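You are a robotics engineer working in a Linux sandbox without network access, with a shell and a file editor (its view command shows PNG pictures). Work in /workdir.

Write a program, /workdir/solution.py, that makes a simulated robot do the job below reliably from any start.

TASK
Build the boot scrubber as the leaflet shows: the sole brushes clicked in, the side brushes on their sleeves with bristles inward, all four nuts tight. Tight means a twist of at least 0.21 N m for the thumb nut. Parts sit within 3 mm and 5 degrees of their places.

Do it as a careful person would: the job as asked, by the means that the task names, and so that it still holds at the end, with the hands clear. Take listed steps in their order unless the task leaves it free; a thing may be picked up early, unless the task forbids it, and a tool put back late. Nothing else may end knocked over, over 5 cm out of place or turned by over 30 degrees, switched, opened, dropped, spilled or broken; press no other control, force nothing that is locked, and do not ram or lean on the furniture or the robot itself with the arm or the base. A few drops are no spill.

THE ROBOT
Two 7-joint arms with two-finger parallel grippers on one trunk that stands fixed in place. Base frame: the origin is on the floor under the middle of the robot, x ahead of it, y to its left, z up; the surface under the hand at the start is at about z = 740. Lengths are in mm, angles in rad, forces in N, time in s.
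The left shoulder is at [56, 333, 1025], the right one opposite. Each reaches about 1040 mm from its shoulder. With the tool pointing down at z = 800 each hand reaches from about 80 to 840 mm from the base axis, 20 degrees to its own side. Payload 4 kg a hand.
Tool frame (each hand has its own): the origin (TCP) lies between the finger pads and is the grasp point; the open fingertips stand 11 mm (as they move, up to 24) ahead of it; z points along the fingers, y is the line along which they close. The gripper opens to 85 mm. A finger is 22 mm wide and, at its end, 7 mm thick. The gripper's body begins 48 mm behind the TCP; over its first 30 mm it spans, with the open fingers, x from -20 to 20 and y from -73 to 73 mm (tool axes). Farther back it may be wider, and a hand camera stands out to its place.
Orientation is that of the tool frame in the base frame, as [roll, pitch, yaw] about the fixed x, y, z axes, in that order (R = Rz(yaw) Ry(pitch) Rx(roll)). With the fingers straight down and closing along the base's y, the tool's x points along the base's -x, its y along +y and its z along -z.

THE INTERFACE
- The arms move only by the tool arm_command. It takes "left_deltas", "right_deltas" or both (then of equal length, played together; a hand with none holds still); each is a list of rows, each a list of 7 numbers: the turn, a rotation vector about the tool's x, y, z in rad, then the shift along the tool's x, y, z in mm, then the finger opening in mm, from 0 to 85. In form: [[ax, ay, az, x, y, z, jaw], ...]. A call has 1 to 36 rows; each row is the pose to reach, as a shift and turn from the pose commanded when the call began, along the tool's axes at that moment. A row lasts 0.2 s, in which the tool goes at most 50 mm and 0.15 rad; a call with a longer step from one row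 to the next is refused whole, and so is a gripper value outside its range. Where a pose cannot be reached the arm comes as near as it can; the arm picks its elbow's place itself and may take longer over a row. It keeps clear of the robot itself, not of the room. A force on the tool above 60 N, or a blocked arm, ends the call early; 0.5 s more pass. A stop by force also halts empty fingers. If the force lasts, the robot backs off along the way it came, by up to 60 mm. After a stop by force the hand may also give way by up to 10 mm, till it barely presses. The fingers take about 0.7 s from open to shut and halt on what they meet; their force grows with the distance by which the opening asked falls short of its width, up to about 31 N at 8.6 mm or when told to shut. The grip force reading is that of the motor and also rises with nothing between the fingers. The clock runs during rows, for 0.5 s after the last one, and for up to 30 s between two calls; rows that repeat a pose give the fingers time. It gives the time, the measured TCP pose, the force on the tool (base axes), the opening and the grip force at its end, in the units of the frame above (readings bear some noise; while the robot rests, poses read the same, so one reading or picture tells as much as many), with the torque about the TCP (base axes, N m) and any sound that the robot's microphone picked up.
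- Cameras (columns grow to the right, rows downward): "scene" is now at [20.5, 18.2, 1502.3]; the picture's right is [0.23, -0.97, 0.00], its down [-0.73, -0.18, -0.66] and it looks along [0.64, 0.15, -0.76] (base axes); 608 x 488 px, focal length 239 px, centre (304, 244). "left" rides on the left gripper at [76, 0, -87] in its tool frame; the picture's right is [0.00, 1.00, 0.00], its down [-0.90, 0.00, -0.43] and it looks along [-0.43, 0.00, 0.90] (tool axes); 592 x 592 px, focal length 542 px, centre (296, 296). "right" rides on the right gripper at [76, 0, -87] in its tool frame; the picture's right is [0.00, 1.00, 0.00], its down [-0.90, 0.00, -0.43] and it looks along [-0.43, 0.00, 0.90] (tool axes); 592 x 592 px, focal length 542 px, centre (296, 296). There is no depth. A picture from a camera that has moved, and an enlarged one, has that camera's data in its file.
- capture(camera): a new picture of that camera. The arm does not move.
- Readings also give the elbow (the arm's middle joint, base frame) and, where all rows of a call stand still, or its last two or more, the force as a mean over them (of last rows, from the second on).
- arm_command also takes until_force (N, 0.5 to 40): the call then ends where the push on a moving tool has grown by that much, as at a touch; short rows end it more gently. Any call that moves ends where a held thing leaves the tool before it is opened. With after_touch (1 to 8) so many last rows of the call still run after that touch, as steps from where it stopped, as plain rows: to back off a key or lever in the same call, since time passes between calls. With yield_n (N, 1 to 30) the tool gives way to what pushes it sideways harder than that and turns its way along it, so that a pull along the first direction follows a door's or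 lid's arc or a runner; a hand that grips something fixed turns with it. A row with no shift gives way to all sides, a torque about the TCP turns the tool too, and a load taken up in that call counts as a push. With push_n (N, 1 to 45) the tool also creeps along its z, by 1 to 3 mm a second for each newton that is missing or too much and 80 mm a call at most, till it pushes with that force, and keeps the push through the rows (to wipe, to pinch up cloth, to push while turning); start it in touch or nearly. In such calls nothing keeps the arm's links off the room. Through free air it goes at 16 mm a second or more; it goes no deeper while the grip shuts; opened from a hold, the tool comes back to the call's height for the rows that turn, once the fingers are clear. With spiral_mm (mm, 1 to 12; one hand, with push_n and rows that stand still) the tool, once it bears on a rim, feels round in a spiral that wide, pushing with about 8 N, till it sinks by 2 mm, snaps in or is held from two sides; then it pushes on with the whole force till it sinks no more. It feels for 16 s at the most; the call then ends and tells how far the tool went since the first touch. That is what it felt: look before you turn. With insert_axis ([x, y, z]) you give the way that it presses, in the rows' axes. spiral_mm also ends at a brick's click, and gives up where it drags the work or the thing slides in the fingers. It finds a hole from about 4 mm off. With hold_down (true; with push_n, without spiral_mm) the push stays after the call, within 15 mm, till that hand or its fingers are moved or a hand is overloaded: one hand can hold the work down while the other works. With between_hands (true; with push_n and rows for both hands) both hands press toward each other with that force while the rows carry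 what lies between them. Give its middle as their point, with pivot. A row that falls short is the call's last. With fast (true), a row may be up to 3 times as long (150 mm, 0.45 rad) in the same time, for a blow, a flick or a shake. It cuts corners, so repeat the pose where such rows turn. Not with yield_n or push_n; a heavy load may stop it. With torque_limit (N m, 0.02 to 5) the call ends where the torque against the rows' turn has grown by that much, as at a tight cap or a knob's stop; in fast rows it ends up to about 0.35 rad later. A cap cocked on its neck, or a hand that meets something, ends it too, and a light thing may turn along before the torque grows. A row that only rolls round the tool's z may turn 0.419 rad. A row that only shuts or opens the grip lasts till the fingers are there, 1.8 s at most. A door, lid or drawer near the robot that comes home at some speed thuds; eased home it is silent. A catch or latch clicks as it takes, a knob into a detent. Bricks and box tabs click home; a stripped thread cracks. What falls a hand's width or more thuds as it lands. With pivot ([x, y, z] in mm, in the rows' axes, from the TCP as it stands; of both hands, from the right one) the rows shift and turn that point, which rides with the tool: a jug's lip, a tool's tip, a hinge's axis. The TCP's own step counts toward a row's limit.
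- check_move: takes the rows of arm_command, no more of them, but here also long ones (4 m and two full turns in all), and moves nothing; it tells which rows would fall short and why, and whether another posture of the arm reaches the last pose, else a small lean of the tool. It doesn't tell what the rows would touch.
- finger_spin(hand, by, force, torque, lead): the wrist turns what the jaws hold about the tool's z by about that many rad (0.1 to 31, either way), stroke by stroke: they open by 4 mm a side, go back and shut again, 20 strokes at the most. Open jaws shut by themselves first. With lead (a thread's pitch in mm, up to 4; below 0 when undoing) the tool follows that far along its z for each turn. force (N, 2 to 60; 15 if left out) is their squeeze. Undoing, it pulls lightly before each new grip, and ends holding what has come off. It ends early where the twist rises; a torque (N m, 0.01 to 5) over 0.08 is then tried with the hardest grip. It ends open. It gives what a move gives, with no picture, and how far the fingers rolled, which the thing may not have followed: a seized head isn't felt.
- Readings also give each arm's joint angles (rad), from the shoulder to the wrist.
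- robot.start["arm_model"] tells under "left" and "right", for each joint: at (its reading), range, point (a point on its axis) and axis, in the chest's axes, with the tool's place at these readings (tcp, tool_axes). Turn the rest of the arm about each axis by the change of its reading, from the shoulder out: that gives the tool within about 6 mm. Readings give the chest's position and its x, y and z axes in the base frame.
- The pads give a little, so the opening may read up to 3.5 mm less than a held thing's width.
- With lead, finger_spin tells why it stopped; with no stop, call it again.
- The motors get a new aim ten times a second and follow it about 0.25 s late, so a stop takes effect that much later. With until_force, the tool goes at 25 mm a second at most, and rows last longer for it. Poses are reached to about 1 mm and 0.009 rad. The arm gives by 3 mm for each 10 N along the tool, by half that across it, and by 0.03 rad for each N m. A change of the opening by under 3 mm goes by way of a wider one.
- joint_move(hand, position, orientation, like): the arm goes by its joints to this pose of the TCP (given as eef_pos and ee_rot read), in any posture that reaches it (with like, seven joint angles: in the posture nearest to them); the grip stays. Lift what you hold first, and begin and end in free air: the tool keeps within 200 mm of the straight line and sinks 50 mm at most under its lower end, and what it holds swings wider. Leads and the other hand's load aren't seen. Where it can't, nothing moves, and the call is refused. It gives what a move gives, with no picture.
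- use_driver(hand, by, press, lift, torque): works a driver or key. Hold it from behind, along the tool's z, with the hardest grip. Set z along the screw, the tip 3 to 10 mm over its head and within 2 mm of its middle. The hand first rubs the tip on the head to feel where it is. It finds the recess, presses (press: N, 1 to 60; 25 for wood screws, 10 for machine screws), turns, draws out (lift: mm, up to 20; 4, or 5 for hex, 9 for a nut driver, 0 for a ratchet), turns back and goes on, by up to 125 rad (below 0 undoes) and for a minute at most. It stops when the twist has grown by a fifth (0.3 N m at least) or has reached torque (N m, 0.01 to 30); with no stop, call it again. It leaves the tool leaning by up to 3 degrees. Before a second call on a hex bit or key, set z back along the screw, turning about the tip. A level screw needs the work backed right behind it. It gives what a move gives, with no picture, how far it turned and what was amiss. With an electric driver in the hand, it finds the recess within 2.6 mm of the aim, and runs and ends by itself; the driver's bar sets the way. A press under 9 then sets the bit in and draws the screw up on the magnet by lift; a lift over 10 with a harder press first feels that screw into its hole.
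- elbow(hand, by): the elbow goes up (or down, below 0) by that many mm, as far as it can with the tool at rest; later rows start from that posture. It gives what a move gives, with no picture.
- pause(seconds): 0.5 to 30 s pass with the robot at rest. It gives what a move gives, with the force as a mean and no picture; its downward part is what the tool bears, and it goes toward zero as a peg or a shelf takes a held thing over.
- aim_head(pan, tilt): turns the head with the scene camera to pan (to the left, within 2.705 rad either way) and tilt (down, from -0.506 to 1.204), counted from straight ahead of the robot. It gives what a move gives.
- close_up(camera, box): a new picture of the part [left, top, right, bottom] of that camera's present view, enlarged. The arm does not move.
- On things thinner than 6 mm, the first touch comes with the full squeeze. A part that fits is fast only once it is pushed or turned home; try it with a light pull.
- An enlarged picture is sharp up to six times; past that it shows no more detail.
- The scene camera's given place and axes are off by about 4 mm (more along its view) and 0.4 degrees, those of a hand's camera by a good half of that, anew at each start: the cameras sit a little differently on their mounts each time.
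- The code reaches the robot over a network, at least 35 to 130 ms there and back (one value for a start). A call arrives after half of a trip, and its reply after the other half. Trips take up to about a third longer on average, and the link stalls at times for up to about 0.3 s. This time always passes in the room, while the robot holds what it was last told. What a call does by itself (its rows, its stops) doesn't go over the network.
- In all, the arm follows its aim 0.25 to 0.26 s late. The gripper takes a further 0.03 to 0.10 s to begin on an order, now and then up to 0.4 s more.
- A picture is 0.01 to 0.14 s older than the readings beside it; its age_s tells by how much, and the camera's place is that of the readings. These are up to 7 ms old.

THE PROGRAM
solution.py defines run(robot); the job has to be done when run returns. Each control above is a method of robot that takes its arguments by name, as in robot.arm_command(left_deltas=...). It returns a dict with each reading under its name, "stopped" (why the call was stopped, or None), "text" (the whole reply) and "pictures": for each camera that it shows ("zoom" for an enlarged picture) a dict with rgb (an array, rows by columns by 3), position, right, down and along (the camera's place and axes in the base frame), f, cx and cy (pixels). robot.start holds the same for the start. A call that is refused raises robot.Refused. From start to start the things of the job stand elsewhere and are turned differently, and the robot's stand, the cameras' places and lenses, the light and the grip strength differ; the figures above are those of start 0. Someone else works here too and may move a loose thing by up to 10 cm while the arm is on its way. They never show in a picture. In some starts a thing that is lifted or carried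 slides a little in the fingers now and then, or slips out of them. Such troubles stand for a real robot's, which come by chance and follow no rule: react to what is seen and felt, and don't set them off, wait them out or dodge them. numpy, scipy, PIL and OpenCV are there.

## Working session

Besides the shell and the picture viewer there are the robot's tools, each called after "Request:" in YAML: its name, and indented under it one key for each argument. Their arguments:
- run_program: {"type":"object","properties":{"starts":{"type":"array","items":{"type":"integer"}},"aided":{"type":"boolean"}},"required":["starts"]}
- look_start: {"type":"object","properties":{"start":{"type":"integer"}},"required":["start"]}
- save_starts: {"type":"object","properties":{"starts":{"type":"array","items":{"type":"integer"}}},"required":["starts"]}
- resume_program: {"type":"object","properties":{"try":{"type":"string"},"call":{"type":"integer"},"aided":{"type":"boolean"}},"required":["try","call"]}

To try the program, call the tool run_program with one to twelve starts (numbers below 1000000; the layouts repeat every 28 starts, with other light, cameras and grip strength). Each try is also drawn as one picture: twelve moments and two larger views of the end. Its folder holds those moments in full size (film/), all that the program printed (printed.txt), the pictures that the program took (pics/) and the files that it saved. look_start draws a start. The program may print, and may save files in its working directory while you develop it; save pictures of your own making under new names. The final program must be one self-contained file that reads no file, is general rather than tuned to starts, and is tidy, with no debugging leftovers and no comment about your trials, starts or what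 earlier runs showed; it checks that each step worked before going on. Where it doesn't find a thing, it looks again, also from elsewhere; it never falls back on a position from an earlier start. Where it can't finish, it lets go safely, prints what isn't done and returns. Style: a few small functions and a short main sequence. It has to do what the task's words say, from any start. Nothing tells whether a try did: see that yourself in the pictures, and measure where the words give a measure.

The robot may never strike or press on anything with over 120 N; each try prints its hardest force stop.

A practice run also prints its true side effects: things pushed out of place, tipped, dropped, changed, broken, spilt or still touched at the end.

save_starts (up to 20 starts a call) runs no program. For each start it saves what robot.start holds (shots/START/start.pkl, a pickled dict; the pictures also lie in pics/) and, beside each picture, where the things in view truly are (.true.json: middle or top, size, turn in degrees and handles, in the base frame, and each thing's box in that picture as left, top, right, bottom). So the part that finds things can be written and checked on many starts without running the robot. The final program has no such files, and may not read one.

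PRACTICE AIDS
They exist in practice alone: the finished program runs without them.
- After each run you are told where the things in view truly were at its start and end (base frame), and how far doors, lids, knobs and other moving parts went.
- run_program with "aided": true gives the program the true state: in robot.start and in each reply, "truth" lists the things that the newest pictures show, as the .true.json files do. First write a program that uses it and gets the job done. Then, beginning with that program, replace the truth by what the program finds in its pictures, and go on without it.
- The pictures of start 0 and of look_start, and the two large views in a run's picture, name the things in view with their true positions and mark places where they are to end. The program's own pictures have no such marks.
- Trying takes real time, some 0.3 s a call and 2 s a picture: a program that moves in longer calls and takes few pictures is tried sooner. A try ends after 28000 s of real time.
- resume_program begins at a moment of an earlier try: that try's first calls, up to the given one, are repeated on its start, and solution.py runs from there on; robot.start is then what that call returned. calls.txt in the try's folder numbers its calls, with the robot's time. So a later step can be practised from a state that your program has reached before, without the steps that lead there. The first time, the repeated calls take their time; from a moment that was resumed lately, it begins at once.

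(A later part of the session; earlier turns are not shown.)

```bash
cd /workdir; sed -n 1,450p solution.py
```

```text
"""Builds the boot scrubber: sole brushes, sleeves, side brushes, thumb nuts. Lengths in mm, angles in rad."""
from contextlib import suppress
from copy import copy
from dataclasses import dataclass, field, replace
from itertools import islice, product

import cv2
import numpy as np
from scipy.optimize import least_squares
from scipy.spatial import KDTree
from scipy.spatial.transform import Rotation

PI = np.pi
TABLE = 740.0
WORK_AREA = ((230, -720), (1050, 720))
UPPER_ARM, FOREARM, HAND = 420.9, 314.4, 309.5
HOME_JOINTS = [-0.74, 0.4, 0.0, 1.7, 0.0, 1.05, 0.0]
NUT_TORQUE, THREAD_PITCH = 0.3, 1.25
PATIENCE = 2400    # seconds for one part


class Trouble(Exception):
    """A step did not work out."""


# ---------------------------------------------------------------- geometry

def frame(shift=(0, 0, 0), turn=(0, 0, 0)):
    pose = np.eye(4)
    pose[:3, :3] = cv2.Rodrigues(np.array(turn, float))[0]
    pose[:3, 3] = shift
    return pose


def flat(x, y, z, yaw=0.0):
    return frame((x, y, z), (0, 0, yaw))


def apply(pose, points):
    return np.asarray(points, float) @ pose[:3, :3].T + pose[:3, 3]


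def raised(pose, height):
    return flat(0, 0, height) @ pose


def distance(pose, other):
    return np.linalg.norm(pose[:3, 3] - other[:3, 3])


def unit(vector):
    return vector / (np.linalg.norm(vector) + 1e-9)


def wrap(angle):
    return (angle + PI) % (2 * PI) - PI


def tool_pose(point, heading, lean=(0, 0)):
    """Fingers down, the camera looking toward the heading, then leaned about the tool's x and y."""
    return flat(*point, heading) @ np.diag([-1.0, 1, -1, 1]) @ frame(turn=(*lean, 0))


def heading_and_lean(pose):
    """The inverse of tool_pose."""
    up = -pose[:3, 2]
    swing = unit(np.cross([0, 0, 1], up)) * np.arccos(np.clip(up[2], -1, 1))
    level = frame(turn=-swing) @ pose
    return np.arctan2(-level[0, 1], level[1, 1]), (level[:3, :3].T @ swing)[:2]


def fingertip(opening):
    """How far the fingertips stand ahead of the TCP."""
    return np.sqrt(57.15 ** 2 - (opening / 2 - 5.2) ** 2) - 32.6


def prism(outline, low, high):
    """A convex solid, given as points round its foot and its top."""
    return np.array([[*point, z] for z in (low, high) for point in outline], float)


def box(length, width, low, high, x=0, y=0):
    corners = np.array([[1, 1], [-1, 1], [-1, -1], [1, -1], [1, 1]]) * [length / 2, width / 2] + [x, y]
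    sides = [np.linspace(a, b, int(np.linalg.norm(b - a) / 9) + 1, endpoint=False)
             for a, b in zip(corners, corners[1:])]
    return prism(np.vstack(sides), low, high)


def cylinder(diameter, low, high, x=0, y=0):
    angles = np.linspace(0, 2 * PI, 36, endpoint=False)
    return prism(np.c_[np.cos(angles), np.sin(angles)] * diameter / 2 + [x, y], low, high)


def grown(solid, margin):
    middle, half = solid.mean(0), np.ptp(solid, axis=0) / 2 + 1e-6
    return middle + (solid - middle) * np.maximum(1 + margin / half, 0)


def filled(solid):
    """Points all through a solid."""
    middle, size = solid.mean(0), np.ptp(solid, axis=0)
    layers = product(np.linspace(1, 0.2, int(min(size[:2]) / 20) + 1), np.linspace(-1, 1, int(size[2] / 14) + 2))
    return np.vstack([middle + (solid[:len(solid) // 2] - middle) * [across, across, up] for across, up in layers])


# ---------------------------------------------------------------- the things

@dataclass(eq=False)
class Hold:
    """A way to grip a thing."""
    cost: float
    tool: np.ndarray    # in the thing's frame
    width: float
    opening: float
    plain: bool         # fit for putting the thing into its place


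@dataclass(eq=False)
class Kind:
    name: str
    body: np.ndarray
    colour: str
    marks: list = field(default_factory=list)      # (points, colour) that tell it from other things
    faces: list = field(default_factory=list)      # (outline on its top or foot, colour within, colour without)
    bristles: list = field(default_factory=list)
    bulk: list = field(default_factory=list)       # further solids to keep clear of
    rests: list = field(default_factory=lambda: [np.eye(4)])    # ways to lie on the table, the most useful first
    twins: list = field(default_factory=lambda: [np.eye(4)])    # turns that leave it as it is
    holds: list = field(default_factory=list)
    slop: float = 0.4                              # by how much its outline may differ from this one
    entry: float = 0                               # height over its seat at which it first meets its place
    let_go: float = 0                              # height over its seat at which it is let go

    def __post_init__(self):
        self.cloud = np.vstack([filled(solid) for solid in (self.body, *self.bristles, *self.bulk)])
        self.footprint = self.cloud[np.unique((self.cloud / 12).round(), axis=0, return_index=True)[1]]
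        self.size = np.ptp(self.body, axis=0).max()
        self.grain = np.clip(self.size / 30, 3.5, 8)
        self.holds.sort(key=lambda hold: hold.cost)

    def holds_for(self, rank):
        """The holds in which it can be put down in that rest."""
        def suits(tool):
            return tool[2, 2] < -0.5 and abs(tool[2, 1]) < 0.65

        return [hold for hold in self.holds if any(suits(self.rests[rank] @ twin @ hold.tool) for twin in self.twins)]

    def marks_seen(self, pose, toward):
        """The marks, as far as the body does not hide them from an eye in that direction."""
        ray = np.arange(4, 100, 4)[:, None, None] * (toward @ pose[:3, :3]) - self.body.mean(0)
        seen = [(points[(abs(points + ray) > np.ptp(self.body, axis=0) / 2 - 2.5).any(2).all(0)], colour)
                for points, colour in self.marks]
        return [(points, colour) for points, colour in seen if len(points) > 9]

    def turns(self, rest, step):
        """The rest, turned on the table in every way that makes a difference."""
        def same(yaw):
            return any(abs(rest @ twin - flat(0, 0, 0, yaw) @ rest)[:3, :3].max() < 0.01 for twin in self.twins)

        period = next(yaw for yaw in (PI / 8, PI, 2 * PI) if same(yaw))
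        return [flat(0, 0, 0, yaw) @ rest for yaw in (np.arange(0, period, step) if period > 1 else [0])]


@dataclass(eq=False)
class Thing:
    kind: Kind
    pose: np.ndarray

    @property
    def cloud(self):
        return apply(self.pose, self.kind.cloud)

    @property
    def solids(self):
        return [apply(self.pose, solid) for solid in (self.kind.body, *self.kind.bristles)]

    @property
    def middle(self):
        return apply(self.pose, self.kind.body.mean(0))

    def gap(self, other):
        return np.linalg.norm(self.middle - other.middle)


def holes(diameter, height, colour, spots=((0, 0),)):
    return [(cylinder(diameter, z, z, *spot), "any", colour) for z in (0, height) for spot in spots]


def holds(width, heights, pitches=(0,), headings=(0,), shifts=(0,), rolls=(0,), rest=None):
    """Grips with the fingertips at those heights over the table, and so far from the middle toward the camera."""
    found = []
    for height, heading, shift, pitch, roll in product(heights, headings, shifts, np.radians(pitches), np.radians(rolls)):
        opening = width * np.cos(roll) + 45 * abs(np.sin(roll)) + 13
        lowest = 3 + 11 * abs(np.sin(pitch)) + (opening / 2 + 7) * abs(np.sin(roll))
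        tool = (flat(0, 0, 0, heading) @ frame((-shift, 0, max(height, lowest)), (roll, 0, 0))
                @ tool_pose((0, 0, 0), 0, (0, pitch)) @ frame((0, 0, -fingertip(width))))
        cost = 5 * abs(pitch) + 10 * abs(roll) + abs(shift) / 20 + abs(height - heights[0]) / 3
        plain = rest is None and pitch == roll == 0 and shift >= 0 and height == heights[0]
        found.append(Hold(cost, tool if rest is None else np.linalg.inv(rest) @ tool, width, opening, plain))
    return found


HALF_TURN = [np.eye(4), flat(0, 0, 0, PI)]
ALL_ROUND = [flat(0, 0, 0, yaw) for yaw in np.arange(16) * PI / 8]
LEANS = dict(pitches=(0, 12, 24, 36, 48), rolls=(0, -8, 8, -16, 16, -24, 24), shifts=(0, -25, 25))
FALLEN = dict(pitches=(0, 24, 45), rolls=(0, -16, 16, -30, 30), headings=(0, PI), shifts=(0, -25, 25, -40))
POSTS = list(product((-92, 92), (-66, 66)))

PLATE = Kind("plate", box(240, 210, 0, 7), "green", twins=HALF_TURN,
             bulk=[box(130, 174, 9, 15)] + [cylinder(8, 9, 119, x, y) for x, y in POSTS])
FRAME = Kind("frame", box(127, 39, 9, 15), "green", twins=HALF_TURN, holds=holds(39, [11], (0, 12, 24)))
BOARD = Kind("peg board", box(246, 68, 0, 6), "wood", twins=HALF_TURN, bulk=[box(195, 8, 8, 24)])
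# The leaflet is known by its dark picture of the scrubber from above.
LEAFLET = Kind("leaflet", box(118, 103, 0, 0, 128, 64.5), "ink", bulk=[box(420, 297, -15, 0, 0, 148)], slop=3,
               marks=[(np.vstack([box(36, 1, 0, 0, 128, y) for y in (48, 81)]), "green"),
                      (np.vstack([box(1, 70, 0, 0, x, 64.5) for x in (83, 173)]), "wood")],
               rests=[frame(turn=(1.1, 0, 0))])

# A part that has fallen over is righted by way of its second rest: on its end or edge.
SOLE_RESTS = [np.eye(4), frame((-22, 0, 62.4), (0, 1.728, 0)), frame((0, 22.3, 18.3), (1.693, 0, 0)), frame((0, 0, 45), (PI, 0, 0))]
SOLE = Kind("sole brush", box(119.5, 31.7, 0.3, 19.7), "wood", bristles=[box(110, 25, 20, 45)], entry=7,
            marks=[(box(96, 12, 32, 38), "dark"), (box(96, 16, 0, 2), "wood")], rests=SOLE_RESTS, twins=HALF_TURN,
            holds=holds(32, (10, 15), **LEANS) + holds(32, (24, 32), **FALLEN, rest=SOLE_RESTS[3])
            + holds(45, (12, 18), **FALLEN, rest=frame((0, 22.5, 16), (PI / 2, 0, 0))))

SLEEVE_RESTS = [np.eye(4), frame((-25, 0, 10), (0, PI / 2, 0))]
SLEEVE = Kind("sleeve", cylinder(19.9, 0.4, 49.6), "red", faces=holes(9.4, 49, "red"), entry=110, let_go=9.5,
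              rests=SLEEVE_RESTS, twins=ALL_ROUND + [frame((0, 0, 50), (0, PI, 0)) @ twin for twin in ALL_ROUND],
              holds=holds(20, [36], (0, 15, 30)) + holds(20, (30, 22), (45, 55, -45, -55))
              + holds(20, (4, 8, 12), (0, 15, 30), shifts=(0, -15, 15), rest=SLEEVE_RESTS[1])
              + holds(50, (4, 10), headings=[PI / 2], rest=SLEEVE_RESTS[1]))

SIDE_RESTS = [np.eye(4), frame((-22, 0, 95), (0, PI / 2, 0)), frame((0, 22, 28), (PI / 2, 0, 0)), frame((0, -22, 28), (-PI / 2, 0, 0))]
SIDE = Kind("side brush", box(190, 28, 0, 44, y=-14), "wood", bristles=[box(108, 28, 6, 38, y=14)], entry=60,
            marks=[(box(90, 2, 10, 34, y=23), "ink"), (box(180, 18, 44, 44, y=-14), "wood")],
            faces=[(box(190, 28, 44, 44, y=-14), "wood", "any"), *holes(10, 44, "wood", ((-66, -14), (66, -14)))],
            rests=SIDE_RESTS, twins=[np.eye(4), frame((0, 0, 44), (0, PI, 0))],
            holds=holds(56, (22, 30), headings=(0, PI), **LEANS) + holds(44, (12, 20), **FALLEN, rest=SIDE_RESTS[2])
            + holds(44, (34, 42), **FALLEN, rest=SIDE_RESTS[3]))

NUT_RESTS = [np.eye(4), frame((-10, 0, 15), (0, PI / 2, 0)), frame((0, 0, 16), (PI, 0, 0))]
NUT = Kind("nut", cylinder(29.4, 4.5, 15.8), "yellow", bulk=[cylinder(16, 0, 4.5)], entry=16, let_go=7.5,
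           faces=[(cylinder(29.2, 16, 16), "yellow", "any"), (cylinder(16, 0, 0), "yellow", "any"), *holes(9, 16, "yellow")],
           rests=NUT_RESTS, twins=ALL_ROUND,
           holds=holds(30, (4, 9, 12), (0, 6, 12, 24)) + holds(30, [4], (36, 45), shifts=[4])
           + holds(30, (3, 7), (0, 12, 24), rest=NUT_RESTS[2]) + holds(30, [3], (36, 45), shifts=[4], rest=NUT_RESTS[2]))

# Where the parts belong, in the plate's frame and in the leaflet's order.
PLACES = ([Thing(SOLE, flat(0, y, 9)) for y in (-66, 0, 66)] + [Thing(SLEEVE, flat(x, y, 9)) for x, y in POSTS]
          + [Thing(SIDE, flat(78 * side, 0, 59, side * PI / 2)) for side in (-1, 1)]
          + [Thing(NUT, flat(x, y, 103)) for x, y in POSTS])


# ---------------------------------------------------------------- seeing

def camera_pose(picture):
    pose = np.eye(4)
    pose[:3] = np.column_stack([picture[key] for key in ("right", "down", "along", "position")])
    return pose


class View:
    """A white-balanced picture, sorted into colours, with its camera."""

    def __init__(self, picture, pose):
        self.pose, self.f = pose, picture["f"]
        self.centre = np.array([picture["cx"], picture["cy"]]) - 0.5
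        pixels = picture["rgb"][::4, ::4].reshape(-1, 3).astype(float)
        greys = pixels[np.ptp(pixels, axis=1) <= 0.3 * pixels.max(1)]
        white = np.median(greys[greys.sum(1) >= np.percentile(greys.sum(1), 70)], axis=0)
        self.rgb = (picture["rgb"] / (white + 1)).astype(np.float32)
        hue, saturation, value = cv2.split(cv2.cvtColor(cv2.GaussianBlur(self.rgb, (0, 0), 0.7), cv2.COLOR_RGB2HSV))
        warm = (hue > 15) & (hue < 62) & (saturation > 0.3) & (value > 0.2)
        tuft_gap = np.ones([int(3 * self.f / max(pose[2, 3] - TABLE, 150)) * 2 + 1] * 2, np.uint8)
        self.colours = {
            "any": value >= 0,
            "dark": cv2.morphologyEx(np.uint8(value < 0.3), cv2.MORPH_CLOSE, tuft_gap) > 0,
            "pale": (saturation < 0.2) & (value > 0.55),
            "ink": (saturation > 0.22) | (value < 0.4),
            "green": (hue > 85) & (hue < 168) & (saturation > 0.13) & (value > 0.08) & (value < 0.8),
            "red": ((hue < 14) | (hue > 345)) & (saturation > 0.3) & (value > 0.15),
            "wood": warm,
            "yellow": warm & (hue + 30 * saturation > 55.5),
        }
        self.hidden = np.zeros(value.shape, np.uint8)

    def project(self, points):
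        local = (points - self.pose[:3, 3]) @ self.pose[:3, :3]
        return self.centre + self.f * local[..., :2] / np.maximum(local[..., 2:], 20)

    def read(self, mask, points, beyond=False):
        """The mask's value where the points show."""
        column, row = np.moveaxis(np.floor(self.project(points) + 0.5).astype(int), -1, 0)
        within = (column >= 0) & (row >= 0) & (column < mask.shape[1]) & (row < mask.shape[0])
        return np.where(within, mask[row * within, column * within], beyond)

    def shade(self, mask, solids):
        for solid in solids:
            cv2.fillConvexPoly(mask, cv2.convexHull(self.project(solid).round().astype(np.int32)), 1)
        return mask


def sample(image, pixels):
    return cv2.remap(image.astype(np.float32), pixels.astype(np.float32), None, cv2.INTER_LINEAR)


def silhouette(view, solid):
    """Points of a solid along its outline in the picture, and the outline's outward normals there."""
    pixels = view.project(solid)
    start = cv2.convexHull(pixels.astype(np.float32), returnPoints=False)[:, 0]
    end = np.roll(start, -1)
    steps = pixels[end] - pixels[start]
    lengths = np.linalg.norm(steps, axis=1) + 1e-9
    ends = np.cumsum(lengths)
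    along = np.linspace(0, ends[-1], int(np.clip(ends[-1] / 5, 30, 300)), endpoint=False)
    side = np.searchsorted(ends, along, "right")
    share = ((ends[side] - along) / lengths[side])[:, None]
    return share * solid[start[side]] + (1 - share) * solid[end[side]], (steps / lengths[:, None])[side, ::-1] * [1, -1]


def find_edges(view, pixels, normals, within, without, reach):
    """For each pixel, how far along its normal one colour gives way to the other (NaN if nowhere near)."""
    offsets = np.arange(-reach - 4, reach + 4.1, 0.5)
    lines = pixels[:, None] + offsets[:, None] * normals[:, None]
    inner, outer = sample(within, lines), sample(without, lines)
    rgb = sum(sample(view.rgb, lines + aside * normals[:, None, ::-1] * [1, -1]) for aside in (-1, 0, 1)) / 3
    strength = (np.linalg.norm(rgb[:, 9:-7] - rgb[:, 7:-9], axis=2) * np.exp(-0.5 * (offsets[8:-8] / (reach + 1)) ** 2)
                * np.minimum(inner[:, 3:-13], inner[:, 1:-15]) * np.minimum(outer[:, 13:-3], outer[:, 15:-1]))
    best = strength.argmax(1) + 8
    slopes = np.diff(rgb[np.arange(len(pixels))[:, None], best[:, None] + np.arange(-4, 5)], axis=1)
    weights = np.maximum((slopes * slopes[:, 2:6].sum(1, keepdims=True)).sum(2), 0) ** 2 + 1e-15
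    found = offsets[best] + weights @ np.arange(-1.75, 2, 0.5) / weights.sum(1)
    return np.where(strength.max(1) > 0.025, found, np.nan)


def match_outline(view, kind, pose, reach):
    """The kind's outline points that should show, with their normals and the pixels of the edges near them."""
    colours, matches = view.colours, []
    reach = int(2 + reach * view.f / distance(pose, view.pose))
    covered = view.shade(view.hidden.copy(), Thing(kind, pose).solids[1:])
    rim = colours["wood" if kind is NUT else kind.colour]
    outlines = [(kind.body, rim, np.where(rim, 0.25, 1 - 0.4 * colours["dark"]), covered)]
    for face, within, without in kind.faces:
        if unit(view.pose[:3, 3] - apply(pose, face.mean(0))) @ pose[:3, 2] * (1 if face[0, 2] else -1) > 0.4:
            outlines.append((face, colours[within], colours[without], view.hidden))
    for solid, within, without, hidden in outlines:
        points, normals = silhouette(view, apply(pose, solid))
        pixels = view.project(points)
        pixels += find_edges(view, pixels, normals, within, without, reach)[:, None] * normals
        matches.append(np.c_[apply(np.linalg.inv(pose), points), normals, pixels][view.read(hidden, points, 1) == 0])
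    return np.vstack(matches)


def misses(view, pose, matches):
    """In pixels, how far each outline point lies from its edge; large where it has none."""
    gaps = ((view.project(apply(pose, matches[:, :3])) - matches[:, 5:]) * matches[:, 3:5]).sum(1)
    return np.nan_to_num(gaps, nan=50)


def fit_outline(views, kind, place, spread, reach):
    """Finds the numbers, each about 0 give or take its spread, for which the pose place(numbers, view) fits.

    Also returns the share of the outline that bears them out in the worst view (of four or more, the second worst).
    """
    def gaps(scaled):
        return [misses(view, place(scaled * spread, view), found) for view, found in zip(views, matches)]

    def residuals(scaled):
        miss = np.concatenate(gaps(scaled)) / (0.6 + near)
        return np.r_[(0.6 + near) * np.sign(miss) * np.sqrt(np.log1p(miss ** 2)), scaled]

    best = np.zeros(len(spread))
    for near in reach * np.array([1, 0.6, 0.3, 0.12, 0.05]):
        matches = [match_outline(view, kind, place(best * spread, view), near) for view in views]
        best = least_squares(residuals, best, x_scale="jac", max_nfev=12).x
    hits = [abs(gap) < 1 + kind.slop * view.f / distance(place(best * spread, view), view.pose)
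            for view, gap in zip(views, gaps(best))]
    return best * spread, sorted(hit.sum() / max(len(hit), 12) for hit in hits)[len(hits) // 4]


def refine(views, thing, reach, rise=0.01, tilt=1e-5):
    """The better pose of a thing that may be about so much off sideways, upward and in tilt, and how well that fits."""
    def place(numbers, _=None):
        return frame(thing.middle + numbers[:3], numbers[3:]) @ flat(*-thing.middle) @ thing.pose

    numbers, support = fit_outline(views, thing.kind, place, np.array([reach, reach, rise, tilt, tilt, reach / 50]), reach)
    return place(numbers), support


def candidates(views, kind, turns, middles):
    """Poses, each one of the turns about one of the middles, at which the kind's colours show; the likeliest first."""
    def share(colour, points, beyond=False):
        return np.mean([view.read(mask[colour], points, beyond) for view, mask in zip(views, masks)], axis=(0, -1))

    masks = [dict(colours, own=colours[kind.colour] | (colours["dark"] | colours["wood"]) & bool(kind.bristles),
                  new=colours[kind.colour] & (view.hidden == 0)) for view in views for colours in [view.colours]]
    toward = unit(sum(unit(view.pose[:3, 3] - middles.mean(0)) for view in views))
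    middles, centre, ranked = middles[share("own", middles[:, None]) > 0.7], kind.body.mean(0), []
    middles = middles[share("new", middles[:, None] + grown(kind.body, -2)[::8] - centre) > 0] if len(views) > 1 else middles
    for turn in turns:
        spots, score = middles - apply(turn, centre), np.ones(len(middles))
        for points, colour in [*kind.marks_seen(turn, toward), (grown(kind.body, -kind.grain), "own")]:
            score = score * share(colour, spots[:, None] + apply(turn, points[::len(points) // 24 + 1]))
            spots, score = spots[score > 0.5], score[score > 0.5]
        alone = 1 - share("own", spots[:, None] + apply(turn, grown(kind.body, kind.grain)), True)
        ranks = score ** 2 * alone * np.minimum(4 * share("new", spots[:, None] + apply(turn, grown(kind.body, -2))), 1)
        ranked += [(rank, spot, turn) for rank, spot in zip(ranks, spots) if rank > 0.12]
    ranked.sort(key=lambda entry: -entry[0])
    return np.array([flat(*spot) @ turn for _, spot, turn in ranked[:20000]]).reshape(-1, 4, 4)


def likeness(view, sole):
    """How well wood and bristles lie in the picture as they would for that sole brush; about 1 for the right pose."""
    block, bristles, around = (view.shade(np.zeros_like(view.hidden), [solid]) > view.hidden
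                               for solid in (*sole.solids, apply(sole.pose, box(128, 48, -8, 53))))
    if (view.pose[:3, 3] - apply(sole.pose, (0, 0, 20))) @ sole.pose[:3, 2] < 0:
        bristles &= ~block
    dark, wood = view.colours["dark"], view.colours["wood"]
    agreed, shown = np.where(bristles, dark, block & wood & ~dark), (block | bristles | dark | wood) & around
    return agreed.sum() / (0.69 * shown.sum() + 1)


def marks_shown(view, kind, pose):
    """The share of its worst mark that has the right colour; what is out of sight counts as right."""
    marks = kind.marks_seen(pose, unit(view.pose[:3, 3] - pose[:3, 3]))
    return min((view.read(view.colours[colour] | (view.hidden > 0), apply(pose, points), True).mean()
                for points, colour in marks), default=1)


def true_side_up(view, nut):
    """The pose of a nut that lies flat, turned over if need be: its top is smooth, and its foot has a hub."""
    upright = nut.pose[2, 2] > 0
    rings = np.stack([cylinder(diameter, 16 * upright, 0)[:36] for diameter in range(13, 24)])
    shades = sample(view.rgb.sum(2), view.project(apply(nut.pose, rings)))
    smooth = np.median(np.ptp(shades, axis=0) / shades.mean(0)) < 0.1
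    return nut.pose if smooth == upright else nut.pose @ NUT_RESTS[2]


def fits(views, kind, poses, tries, **slack):
    """(support, thing) for the first so many of the poses that differ, each refined."""
    found, marks = [], np.c_[kind.body[::len(kind.body) // 4], np.ones(4)].T
    while len(poses) and len(found) < tries:
        pose, support = refine(views, Thing(kind, poses[0]), np.clip(kind.size / 7, 8, 16), **slack)
        in_sight = np.mean([view.read(view.hidden, apply(pose, kind.body), 1) == 0 for view in views])
        if kind is SOLE:
            support *= np.median([likeness(view, Thing(kind, pose)) for view in views]) ** 2
        if kind is SIDE:    # its outline is the same with the bristles on either side
            support *= min(2 * np.median([marks_shown(view, kind, pose) for view in views]), 1)
        found.append((support * min(in_sight / 0.45, 1), Thing(kind, pose)))
        taken = views[0].shade(np.zeros_like(views[0].hidden), [apply(pose, kind.body)] * int(support > 0.85))
```

View /workdir/runs/032_start348/film.png

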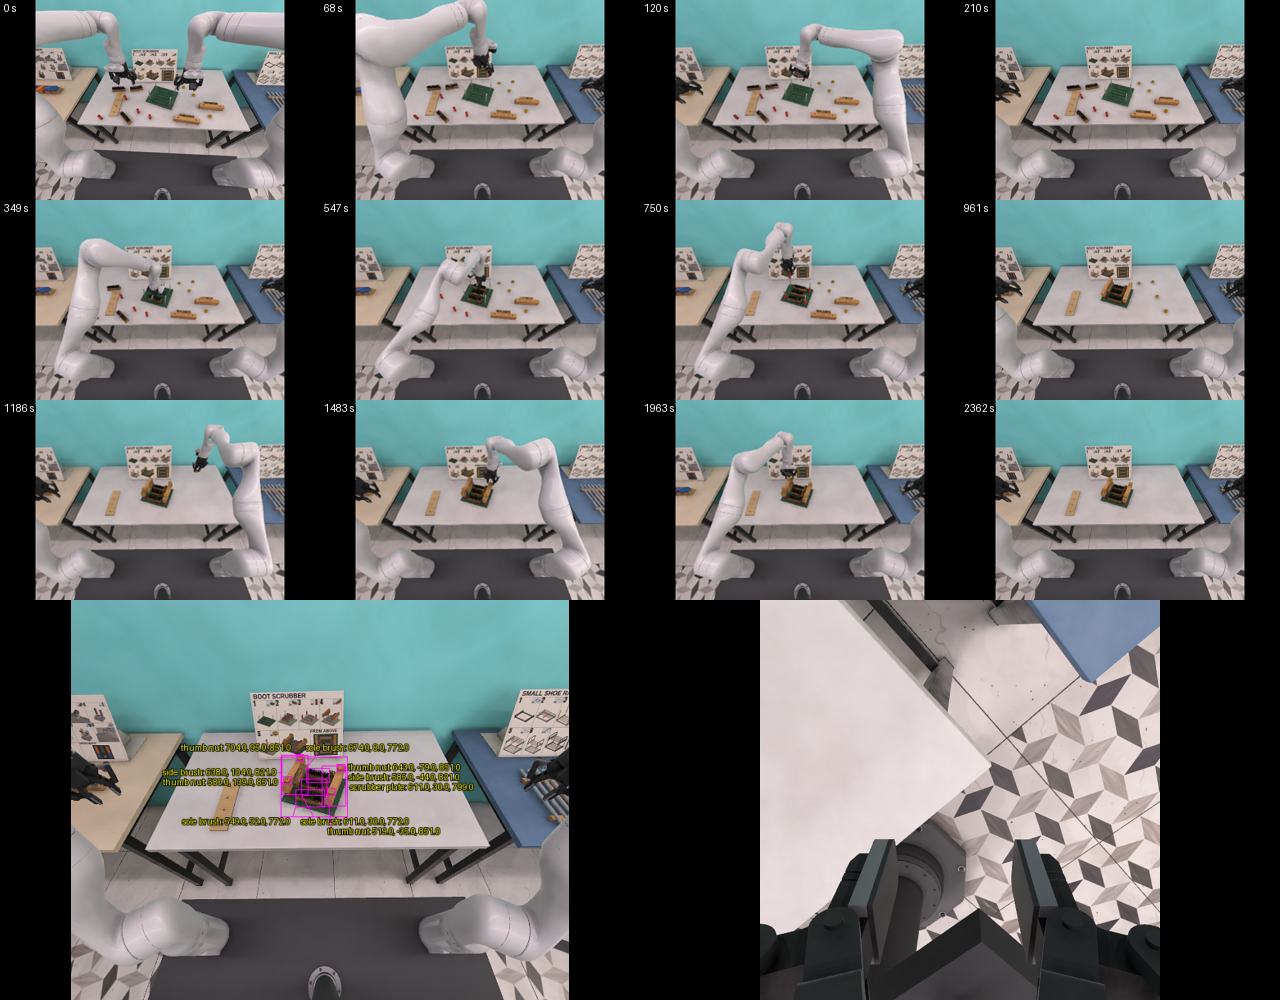

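View /workdir/runs/032_start349/film.png

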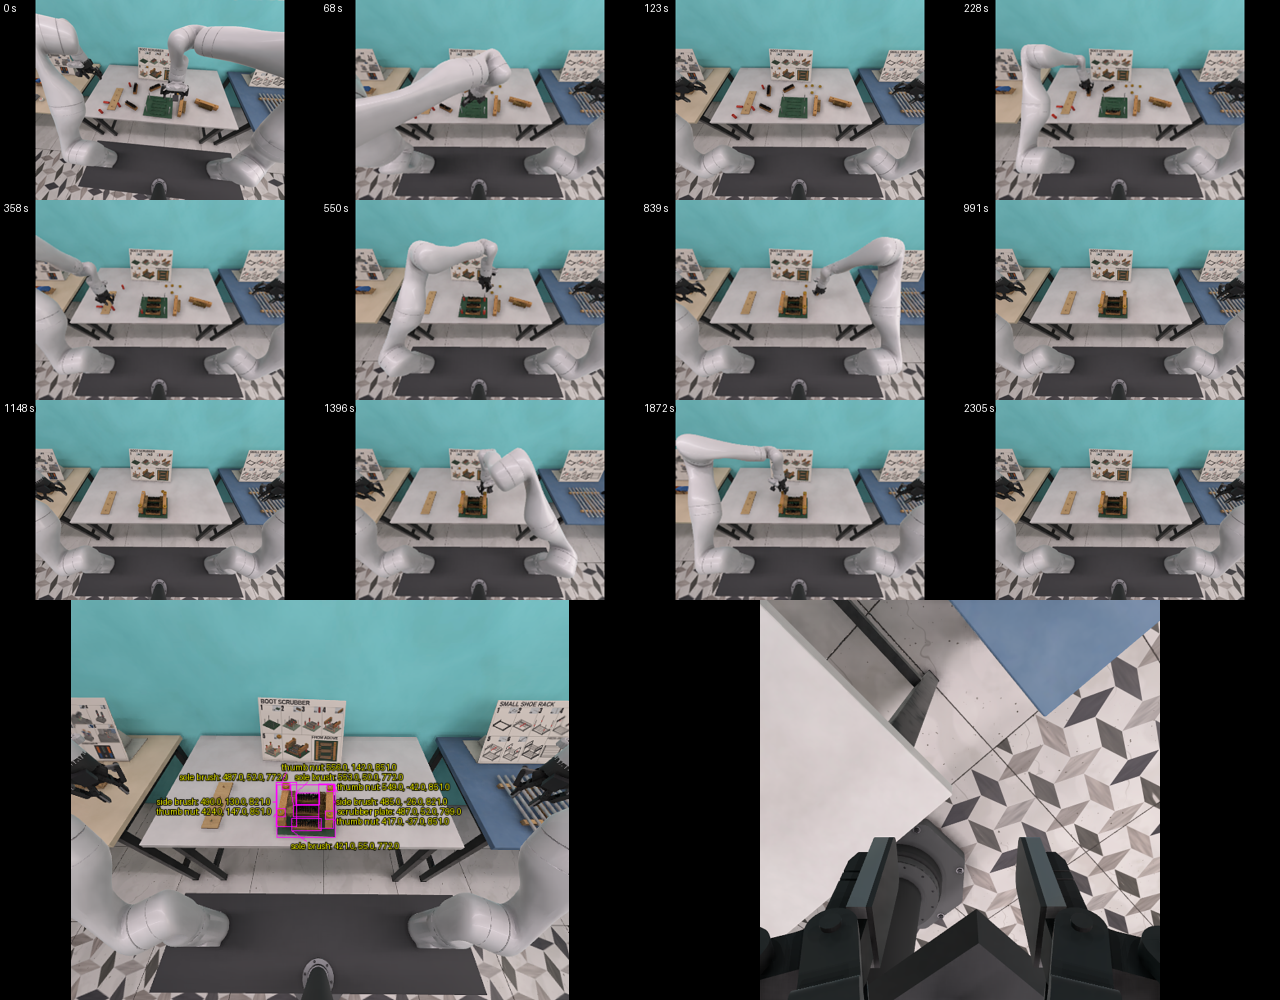

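```bash
cd /workdir; sed -n 450,900p solution.py
```

```text
        taken = views[0].shade(np.zeros_like(views[0].hidden), [apply(pose, kind.body)] * int(support > 0.85))
        unlike = np.min([abs((poses - poses[0] @ twin) @ marks).max(axis=(1, 2)) for twin in kind.twins], axis=0)
        poses = poses[(unlike > 12 + kind.size / 12) & (views[0].read(taken, (poses @ marks.mean(1))[:, :3]) == 0)]
    return found


def detect(view, kind, area, count, rise, expected=()):
    """Up to so many things of a kind on the table within the area (two corners), the surest first."""
    ranked = [(support + 0.02, thing) for pose in expected for support, thing in fits([view], kind, pose[None], 1, rise=rise)]
    for rank, rest in enumerate(kind.rests):
        level = TABLE + apply(rest, kind.body.mean(0))[2]
        grid = np.mgrid[area[0][0]:area[1][0]:kind.grain, area[0][1]:area[1][1]:kind.grain, level:level + 1].reshape(3, -1).T
        poses = candidates([view], kind, kind.turns(rest, 0.2 if kind.size < 60 else 0.09), grid)
        doubt = (0.12 if kind.bristles else 0.04) * (rank > 0)
        ranked += [(support - doubt, thing) for support, thing in fits([view], kind, poses, count + 4, rise=rise)]
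    found, taken = [], view.hidden.copy()
    for support, thing in sorted(ranked, key=lambda fit: -fit[0]):
        if support > 0.62 and not view.read(taken, thing.middle, 1):
            found.append(thing)
            view.shade(taken, thing.solids[:1])
    return found[:count]


def detect_stray(views, kind, spot, known):
    """A thing of this kind near the spot, not among the known ones, that lies on anything and in any way; or None."""
    def could_lie_so(thing):
        height = thing.cloud[:, 2].min() - TABLE
        return (-5 < min(height, others.query(thing.cloud)[0].min()) < 10 and others.query(thing.middle)[0] > 3
                and min(map(thing.gap, known)) > 12)

    others = KDTree(np.vstack([thing.cloud for thing in known]))
    grid = np.mgrid[-200:200:kind.grain, -200:200:kind.grain, 8:135:6].reshape(3, -1).T + [*spot[:2], TABLE]
    grid = grid[others.query(grid, distance_upper_bound=7)[0] > 7]
    rests = [frame(turn=(0, pitch, 0)) @ frame(turn=(roll, 0, 0))
             for pitch in np.radians(np.arange(-80, 81, 20) if kind.bristles else [0])
             for roll in np.arange(0, 2 * PI, PI / 4 if kind.bristles else PI / 8)]
    poses = candidates(views, kind, [flat(0, 0, 0, yaw) @ rest for yaw in np.arange(0, PI, 0.15) for rest in rests], grid)
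    ranked = [fit for up in (1, 0, -1) for fit in fits(views, kind, poses[poses[:, 2, 2].round() == up], 7, rise=8, tilt=0.3)]
    ranked.sort(key=lambda fit: -fit[0])
    return next((thing for support, thing in ranked if support > 0.62 and could_lie_so(thing)), None)


def table_extent(view, points):
    """Two corners of the stretch of table on which the points lie, carried on to its sides."""
    extent = np.array([points.min(0), points.max(0)])[:, :2]
    for corner, step in zip(extent, (-10, 10)):
        line = np.c_[extent[0, 0] + np.arange(100, 450, 10), np.zeros(35), np.full(35, TABLE)]
        while view.read(view.colours["pale"], line + [0, corner[1] + 3 * step, 0]).mean() > 0.3:
            corner[1] += step
    return extent


def table_view(robot, correction):
    """One sharp picture of the whole table, pieced together from close-ups of the scene camera."""
    whole, scale = robot.capture(camera="scene")["pictures"]["scene"], 2.6
    mosaic = {key: whole[key] * scale for key in ("f", "cx", "cy")}
    mosaic["rgb"] = cv2.resize(whole["rgb"], None, fx=scale, fy=scale, interpolation=cv2.INTER_CUBIC)
    view = View(whole, camera_pose(whole) @ correction)
    for y in (420, -420, 0):
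        corners = view.project(np.array([(x, y + side, z) for x, z in ((270, TABLE), (980, 850)) for side in (-280, 280)]))
        corners = corners.clip(0, whole["rgb"].shape[1::-1])
        part = robot.close_up(camera="scene", box=[*map(int, corners.min(0)), *map(int, corners.max(0))])["pictures"]["zoom"]
        zoom = mosaic["f"] / part["f"]
        shift = [mosaic[key] - 0.5 - zoom * (part[key] - 0.5) for key in ("cx", "cy")]
        cv2.warpAffine(part["rgb"], np.c_[np.eye(2) * zoom, shift], mosaic["rgb"].shape[1::-1], mosaic["rgb"],
                       borderMode=cv2.BORDER_TRANSPARENT)
    return View(mosaic, view.pose)


def calibrate(views, plate, plate_slack, mount_slack):
    """The plate's pose and the correction to the camera's mount with which the pictures agree."""
    def moved(numbers):
        return plate.pose @ flat(*numbers[:2], 0, numbers[2])

    def place(numbers, view):
        return view.pose @ frame(numbers[3:6], numbers[6:]) @ np.linalg.inv(view.pose) @ moved(numbers)

    spread = np.r_[plate_slack * np.array([1, 1, 0.005]), mount_slack * np.array([.5, .5, 1, .001, .001, .001])]
    numbers, support = fit_outline(views, plate.kind, place, spread, 25)
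    if support < 0.5:
        raise Trouble("the plate is not where it was")
    return moved(numbers), np.linalg.inv(frame(numbers[3:6], numbers[6:]))


# ---------------------------------------------------------------- arms

def hand_boxes(opening):
    """Corners of boxes round half of the hand (y > 0), in the tool's frame: finger, knuckle, body, cameras."""
    tip, y = fingertip(opening), opening / 2
    return np.array([[(-11, y, tip - 6), (11, y + 7, tip)], [(-11, y, tip - 37), (11, y + 13, tip - 6)],
                     [(-20, y, tip - 48), (20, y + 28, tip - 37)], [(-20, 14, -48), (20, y + 28, tip - 48)],
                     [(-20, 0, -78), (20, 73, -48)], [(-46, 0, -350), (46, 46, -78)],
                     [(37, 0, -112), (80, 17, -84)], [(30, 0, -190), (86, 46, -145)]])


def hand_solids(opening):
    return [np.array(list(product(*corners.T))) * [1, side, 1] for corners in hand_boxes(opening) for side in (1, -1)]


def clearance(tool, opening, points):
    """How near the hand comes to the points (30 at most)."""
    local = (points - tool[:3, 3]) @ tool[:3, :3]
    local[:, 1] = abs(local[:, 1])
    local = local[(abs(local[:, 0] - 20) < 96) & (local[:, 1] < 103) & (local[:, 2] < 55), None]
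    low, high = hand_boxes(opening).transpose(1, 0, 2)
    return np.linalg.norm(local - local.clip(low, high), axis=2).min(initial=30)


def backed(tool, back=130):
    """The tool drawn back along its fingers, by default to where its camera looks at what it is to grip."""
    return tool @ frame((0, 0, -back))


def room_on_way(tool, opening, points):
    """The hand's least clearance as it comes in along its fingers."""
    return min(clearance(backed(tool, back), opening, points) for back in range(0, 131 if tool[2, 2] > -0.999 else 1, 26))


class Arm:
    def __init__(self, job, side):
        self.job, self.robot, self.side = job, job.robot, side
        self.sign = 1 if side == "left" else -1
        self.shoulder = np.array([60, 330 * self.sign, 1025])
        self.reply = self.robot.start
        self.mount = np.linalg.inv(self.pose) @ camera_pose(self.reply["pictures"][side])
        self.jaw, self.parked, self.calibrated = 85, False, False
        self.held, self.hold = None, None    # the Thing is posed in the tool's frame
        self.heard = ""

    def read(self, name):
        return self.reply[f"{self.side}_{name}"]

    @property
    def pose(self):
        return frame(self.read("eef_pos"), Rotation.from_euler("xyz", self.read("ee_rot")).as_rotvec())

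    def call(self, control, **arguments):
        """Returns why the call was stopped, or None."""
        try:
            self.reply = getattr(self.robot, control)(**arguments)
        except self.robot.Refused as refusal:
            raise Trouble(f"{control} was refused: {refusal}") from refusal
        self.heard += "".join(line for line in self.reply["text"].splitlines() if line.startswith("heard"))
        if self.held:
            self.job.last_handled = self.pose[:3, 3]
            if self.read("width") < 8 or "left the tool" in self.reply["text"]:
                name, self.held = self.held.kind.name, None
                raise Trouble(f"a {name} slipped from the fingers")
        return self.reply["stopped"]

    def play(self, rows, **options):
        self.parked = False
        rows = [[*map(float, row), float(self.jaw)] for row in rows]
        return self.call("arm_command", **{f"{self.side}_deltas": rows}, **options)

    def grip(self, opening):
        self.jaw, self.held = opening, None
        self.play([np.zeros(6)])

    def seize(self, kind, hold):
        self.grip(0)
        if not hold.width - 3.5 < self.read("width") < hold.opening - 7:
            raise Trouble(f"the fingers missed a {kind.name}")

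    def posture(self, pose):
        """Shoulder-to-wrist distance, the arm's bearing, and the wrist's bend and roll with the elbow up."""
        to_wrist = apply(pose, (0, 0, -HAND)) - self.shoulder
        span, along = np.linalg.norm(to_wrist), unit(to_wrist)
        run = np.clip((UPPER_ARM ** 2 - FOREARM ** 2 + span ** 2) / (2 * span), 0, UPPER_ARM)
        elbow = run * along + np.sqrt(UPPER_ARM ** 2 - run ** 2) * unit([0, 0, 1] - along[2] * along)
        forearm = unit(to_wrist - elbow) @ pose[:3, :3]
        return span, np.arctan2(along[1], along[0]), np.arccos(forearm[2]), np.arctan2(-forearm[1], forearm[0])

    def strain(self, pose):
        """A cost of the pose for this arm, infinite beyond its reach and near the trunk or the other shoulder."""
        span, _, bend, roll = self.posture(pose)
        x, y, _ = apply(pose, (0, 0, -HAND)) - self.shoulder * [1, -1, 1]
        if 280 < span < 724 and 0.2 < bend < 1.95 and abs(roll) < 2.8 and x > 90 and np.hypot(x, y) > 290:
            return max(span - 680, 0) / 40 + 10 * max(0.45 - bend, 0) + span / 2000 + (roll / 2.8) ** 4 + abs(roll) / 20
        return np.inf

    def facing(self, point):
        """The heading that leaves the last joint in the middle of its range."""
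        return np.arctan2(*(point - self.shoulder)[1::-1]) + PI

    def line(self, target, step):
        """Poses along a straight line to the target, turning the way that the last joint allows."""
        start = self.pose
        (heading0, lean0), (heading1, lean1) = heading_and_lean(start), heading_and_lean(target)
        _, bearing, _, roll = self.posture(target)
        expected = bearing - self.posture(start)[1] - roll + self.sign * self.read("joint angles")[6]
        turn = wrap(heading1 - heading0)
        if abs(turn) > 0.3 or distance(start, target) > 100:
            turn = expected + wrap(turn - expected)
        shift = target[:3, 3] - start[:3, 3]
        count = int(max(np.linalg.norm(shift) / step, np.hypot(turn, np.linalg.norm(lean1 - lean0)) / 0.13)) + 1
        return [tool_pose(start[:3, 3] + t * shift, heading0 + t * turn, lean0 + t * (lean1 - lean0))
                for t in np.arange(1, count + 1) / count]

    def follow(self, poses, **options):
        """Returns why the move was stopped, or None."""
        base = self.pose
        for first in range(0, len(poses), 36):
            deltas = [np.linalg.inv(base) @ pose for pose in poses[first:first + 36]]
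            if self.play([[*cv2.Rodrigues(d[:3, :3])[0].ravel(), *d[:3, 3]] for d in deltas], **options):
                return self.reply["stopped"]
            base = base @ deltas[-1]
        return None

    def feel(self, target, speed, force, **options):
        """Moves at so many mm a second till it meets something; tells whether it did."""
        return bool(self.follow(self.line(target, speed / 5), until_force=force, **options))

    def move(self, target, step=40.0, adjust=lambda pose: pose, **options):
        stopped = self.follow([adjust(pose) for pose in self.line(target, step)], **options)
        self.call("pause", seconds=0.5)
        if stopped or distance(self.pose, adjust(target)) > 20:
            raise Trouble(f"the {self.side} hand was held up on its way")

    def reach(self, target, slack=0.6):
        """Goes the last stretch slowly, ready to stop at a touch, and corrects what is left."""
        if distance(self.pose, target) > 10:
            self.move(target, 5, until_force=8)
        for _ in range(4):
            if np.linalg.norm((self.pose - target)[:3, 3] * [1, 1, 0.4]) > slack:
                self.move(target, 15)

    def lifted(self, pose):
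        """The pose, raised where need be till the hand and its load pass over all that is on the table."""
        points = np.vstack([*hand_solids(self.jaw), *(self.held.solids if self.held else [])])
        return raised(pose, max(self.job.headroom - apply(pose, points)[:, 2].min(), 0))

    def rise(self):
        if distance(self.pose, self.lifted(self.pose)) > 3:
            self.move(self.lifted(self.pose), 20)

    def handy(self, pose):
        """The pose with the fingers hung straight under the wrist, drawn in to where the hand can turn freely."""
        out = (apply(pose, (0, 0, -HAND)) - self.shoulder)[:2]
        x, y = self.shoulder[:2] + unit(out) * np.clip(np.linalg.norm(out), 330, 640)
        return tool_pose((min(x, self.job.fence), y, pose[2, 3]), heading_and_lean(pose)[0])

    def travel(self, target):
        """Goes over the things on the table, by way of handy poses if the straight way won't do."""
        self.rise()
        way = [self.lifted(pose) for pose in [self.pose, *self.line(target, 40)]]
        if any(pose[0, 3] > self.job.fence + 5 or self.strain(pose) == np.inf for pose in way):
            for pose in (self.pose, target):
                self.move(self.handy(pose), adjust=self.lifted)
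        self.move(target, adjust=self.lifted)

    def park(self):
        """Out of the scene camera's view and the other arm's way, with the elbow up."""
        home = tool_pose((400, 640 * self.sign, 1000), PI + 0.74 * self.sign)
        if self.parked:
            return
        self.call("pause", seconds=0.5)
        here = self.pose
        try:
            self.travel(tool_pose((min(here[0, 3], 480), here[1, 3], max(here[2, 3], 980)), heading_and_lean(here)[0]))
            self.travel(home)
        except Trouble:
            self.rise()
        if abs(np.array(self.read("joint angles")) - HOME_JOINTS).max() > 0.6:
            self.call("joint_move", hand=self.side, position=home[:3, 3].tolist(), like=HOME_JOINTS,
                      orientation=Rotation.from_matrix(home[:3, :3]).as_euler("xyz").tolist())
        self.parked = True

    def look(self):
        view = View(self.robot.capture(camera=self.side)["pictures"][self.side], self.pose @ self.mount)
        view.shade(view.hidden, [apply(self.pose, grown(solid, 0.7)) for solid in hand_solids(self.read("width"))[:8]])
        view.colours["dark"] &= view.hidden == 0
        return view

    def viewpoint(self, point, heading, far, aside=0.0, pitch=0.0):
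        """The pose nearest to the wishes from which the hand's camera has the point in view, or None."""
        found, obstacles = [], self.job.obstacles()
        for turn, tilt, roll in product((0, -0.4, 0.4, -0.9, 0.9), np.arange(0, 1, 0.22), (0, -0.25, 0.25, -0.5, 0.5)):
            tool = tool_pose((0, 0, 0), heading + turn, (roll, tilt))
            tool[:3, 3] = point - apply(tool @ self.mount, (aside, -0.15 * far, far))
            if tool[2, 3] > self.job.headroom + 20 and self.strain(tool) < 1.6:
                found.append((abs(turn) + abs(tilt - pitch) + 1.5 * abs(roll), tool))
        found.sort(key=lambda entry: entry[0])
        return next((tool for _, tool in found if clearance(tool, 85, obstacles) > 25), None)


# ---------------------------------------------------------------- the table and what is on it

class Job:
    def __init__(self, robot):
        self.robot = robot
        self.arms = [Arm(self, "left"), Arm(self, "right")]
        self.head_correction = np.eye(4)
        self.plate, self.extent, self.clutter, self.surveyed = None, None, None, False
        self.fixtures, self.loose, self.refuted = [], [], []
        self.filled, self.tight = [], []
        self.last_handled, self.doubt, self.dice = None, 0, np.random.default_rng(0)

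    def clock(self):
        return self.robot.pause(seconds=0.5)["clock"]

    def whim(self, count=None):
        """An addition to a cost, so that a choice which led to trouble isn't made over and over."""
        return self.doubt * self.dice.random(count)

    def at(self, place, height=0.0):
        return Thing(place.kind, raised(self.plate.pose @ place.pose, height))

    def open_places(self, kind=None):
        return [place for place in PLACES if place not in self.filled and kind in (None, place.kind)]

    @property
    def built(self):
        """The plate, with what is on it counted as hiding its outline."""
        return Thing(replace(PLATE, bristles=[solid for place in self.filled for solid in place.solids]), self.plate.pose)

    @property
    def things(self):
        return [self.plate, *self.fixtures, *self.loose, *map(self.at, self.filled)]

    @property
    def headroom(self):
        """The height over which a hand passes the posts and all parts."""
        return max([TABLE + 119] + [thing.solids[0][:, 2].max() for thing in self.loose]) + 15

    @property
    def fence(self):
        """The x up to which a hand may turn freely in front of the leaflet."""
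        tall = [thing.cloud[thing.cloud[:, 2] > TABLE + 124, 0].min() for thing in self.fixtures if thing.kind is LEAFLET]
        return min(tall, default=np.inf) - 110

    def obstacles(self, *but):
        return np.vstack([thing.cloud for thing in self.things if thing not in but])

    def over_plate(self, thing):
        return (abs(apply(np.linalg.inv(self.plate.pose), thing.middle)) < PLATE.body.max(0))[:2].all()

    def use(self, arm):
        for other in self.arms:
            if other is not arm:
                other.park()
        return arm


def find_plate(job):
    """Finds the plate with the scene camera, and returns that view."""
    for pan in (0, 0.25, -0.25):
        job.robot.aim_head(pan=pan, tilt=0.95)
        view = table_view(job.robot, job.head_correction)
        for plate in detect(view, job.built.kind if job.plate else PLATE, WORK_AREA, 1, rise=3 if job.plate else 10):
            turned = job.plate and plate.pose[:2, 0] @ job.plate.pose[:2, 0] < 0
            job.plate = Thing(PLATE, raised(plate.pose @ HALF_TURN[bool(turned)], TABLE - plate.pose[2, 3]))
            return view
    raise Trouble("the plate is not to be seen")


def survey(job):
    """Parks the arms and finds everything anew with the scene camera."""
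    for arm in job.arms:
        arm.park()
    view, by_hand = find_plate(job), all(arm.calibrated for arm in job.arms)
    if by_hand:
        measure_plate(job)
    job.plate.pose, correction = calibrate([view], job.built, 0.001 if by_hand else 20, 4)
    job.head_correction, view.pose = job.head_correction @ correction, view.pose @ correction
    job.fixtures = [thing for kind in (LEAFLET, BOARD) for thing in detect(view, kind, WORK_AREA, 1, rise=0.1)
                    or [old for old in job.fixtures if old.kind is kind]]
    job.loose = []
    find_parts(job, view)
    if job.extent is None:
        job.extent = table_extent(view, job.obstacles())
    grid = np.mgrid[job.extent[0, 0]:job.extent[1, 0]:8, job.extent[0, 1]:job.extent[1, 1]:8, TABLE:TABLE + 1].reshape(3, -1).T
    known = view.shade(np.zeros_like(view.hidden), [grown(thing.cloud, 12) for thing in job.things])
    job.clutter = grid[view.read(known | view.colours["pale"], grid) == 0]
    job.surveyed = True


def find_parts(job, view):
    """Adds the parts that lie on the table, but not those drawn on the leaflet. Only sleeves stand on the board."""
    view.shade(view.hidden, [apply(thing.pose, LEAFLET.bulk[0]) for thing in job.fixtures if thing.kind is LEAFLET]
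               + [thing.solids[0] for thing in (job.plate, *map(job.at, job.filled))])
    for kind in (SLEEVE, SIDE, SOLE, NUT):
        missing = len(job.open_places(kind))
        refuted = [thing for thing in job.refuted if thing.kind is kind]
        found = detect(view, kind, WORK_AREA, missing + len(refuted), rise=0.1) if missing else []
        found = [thing for thing in found if all(thing.gap(other) > 12 for other in refuted)][:missing]
        view.shade(view.hidden, [solid for thing in found + job.fixtures for solid in thing.solids])
        job.loose += found


def views_of(job, arm, point, wishes):
    """Pictures of a point, each wished as a turn of the hand, a distance, a shift aside and a pitch."""
    views = []
    for turn, far, aside, pitch in wishes:
        tool = arm.viewpoint(point, arm.facing(point) + turn, far, aside, pitch)
        if tool is not None:
            job.use(arm).travel(tool)
            views.append(arm.look())
    return views


def search(job, kind):
    """Looks the table over with the hand cameras, from where a part was last handled, till one of this kind turns up."""
    low, high = job.extent + [[70, 130], [-200, -130]]
    spots = [np.array([x, y, TABLE]) for y in np.linspace(low[1], high[1], 5) for x in np.linspace(low[0], high[0], 2)]
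    first = job.plate.middle if job.last_handled is None else np.r_[job.last_handled[:2], TABLE]
    alike = [thing for thing in job.things if thing.kind.colour == kind.colour or thing.kind is LEAFLET]
    for spot in sorted([first, job.plate.middle, *spots], key=lambda spot: np.linalg.norm(spot - first)):
        views = views_of(job, job.arms[int(spot[1] < 0)], spot, [(turn, 400, 0, 0.1) for turn in (-2.2, -0.8, 0.8, 2.2)])
        for view in views:
            view.shade(view.hidden, [solid for thing in alike for solid in thing.solids[:1 + (thing.kind is SIDE)]])
        if views and (stray := detect_stray(views, kind, spot, job.things)):
            return job.loose.append(stray)
    raise Trouble(f"no {kind.name} is to be found")


def plate_views(job, arm, wishes):
    views = views_of(job, arm, job.plate.middle, wishes)
    if len(views) < len(wishes) * 0.6:
        raise Trouble(f"the {arm.side} hand can't get a view of the plate")
    return views


def calibrate_hand(job, arm):
    views = plate_views(job, arm, [(-2.2, 400, 70, 0), (-1.4, 300, -50, 0.4), (-0.4, 420, -90, 0),
                                   (0.4, 300, 50, 0.2), (1.4, 400, 90, 0.5), (2.2, 310, -50, 0)])
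    job.plate.pose, correction = calibrate(views, job.plate, 10, 2)
    arm.mount, arm.calibrated = arm.mount @ correction, True


def measure_plate(job):
    """Measures where the plate is, and notes parts that have slid from the fingers into their places."""
    views = plate_views(job, job.arms[int(job.plate.middle[1] < 0)], [(-1.2, 380, 0, 0.2), (1.2, 380, 0, 0.2)])
    pose, support = refine(views, job.built, reach=15)
    if support < 0.5:
        raise Trouble("the plate is not where it was")
    job.plate.pose = pose
    for place in [place for first in job.open_places()[:1] for place in job.open_places(first.kind)]:
        if any(seated(job, place, view) for view in views) and (place.kind is not SOLE or press_home(job, place)):
            job.filled.append(place)


def seated(job, place, view):
    """The part in that place as the picture shows it, or None. A nut may be anywhere on its thread."""
    play = NUT.let_go / 2 * (place.kind is NUT)
    expected, view = job.at(place, play), copy(view)
    view.hidden = view.shade(view.hidden.copy(), [apply(job.plate.pose, cylinder(12, 57, 119, x, y))
                                                  for x, y in POSTS if place.kind is SLEEVE])
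    pose, support = refine([view], expected, reach=3, rise=2 + play)
    there = support > 0.6 and (abs(pose - expected.pose)[:3, 3] < [4, 4, 7 + play]).all()
    return Thing(place.kind, pose) if there else None
```

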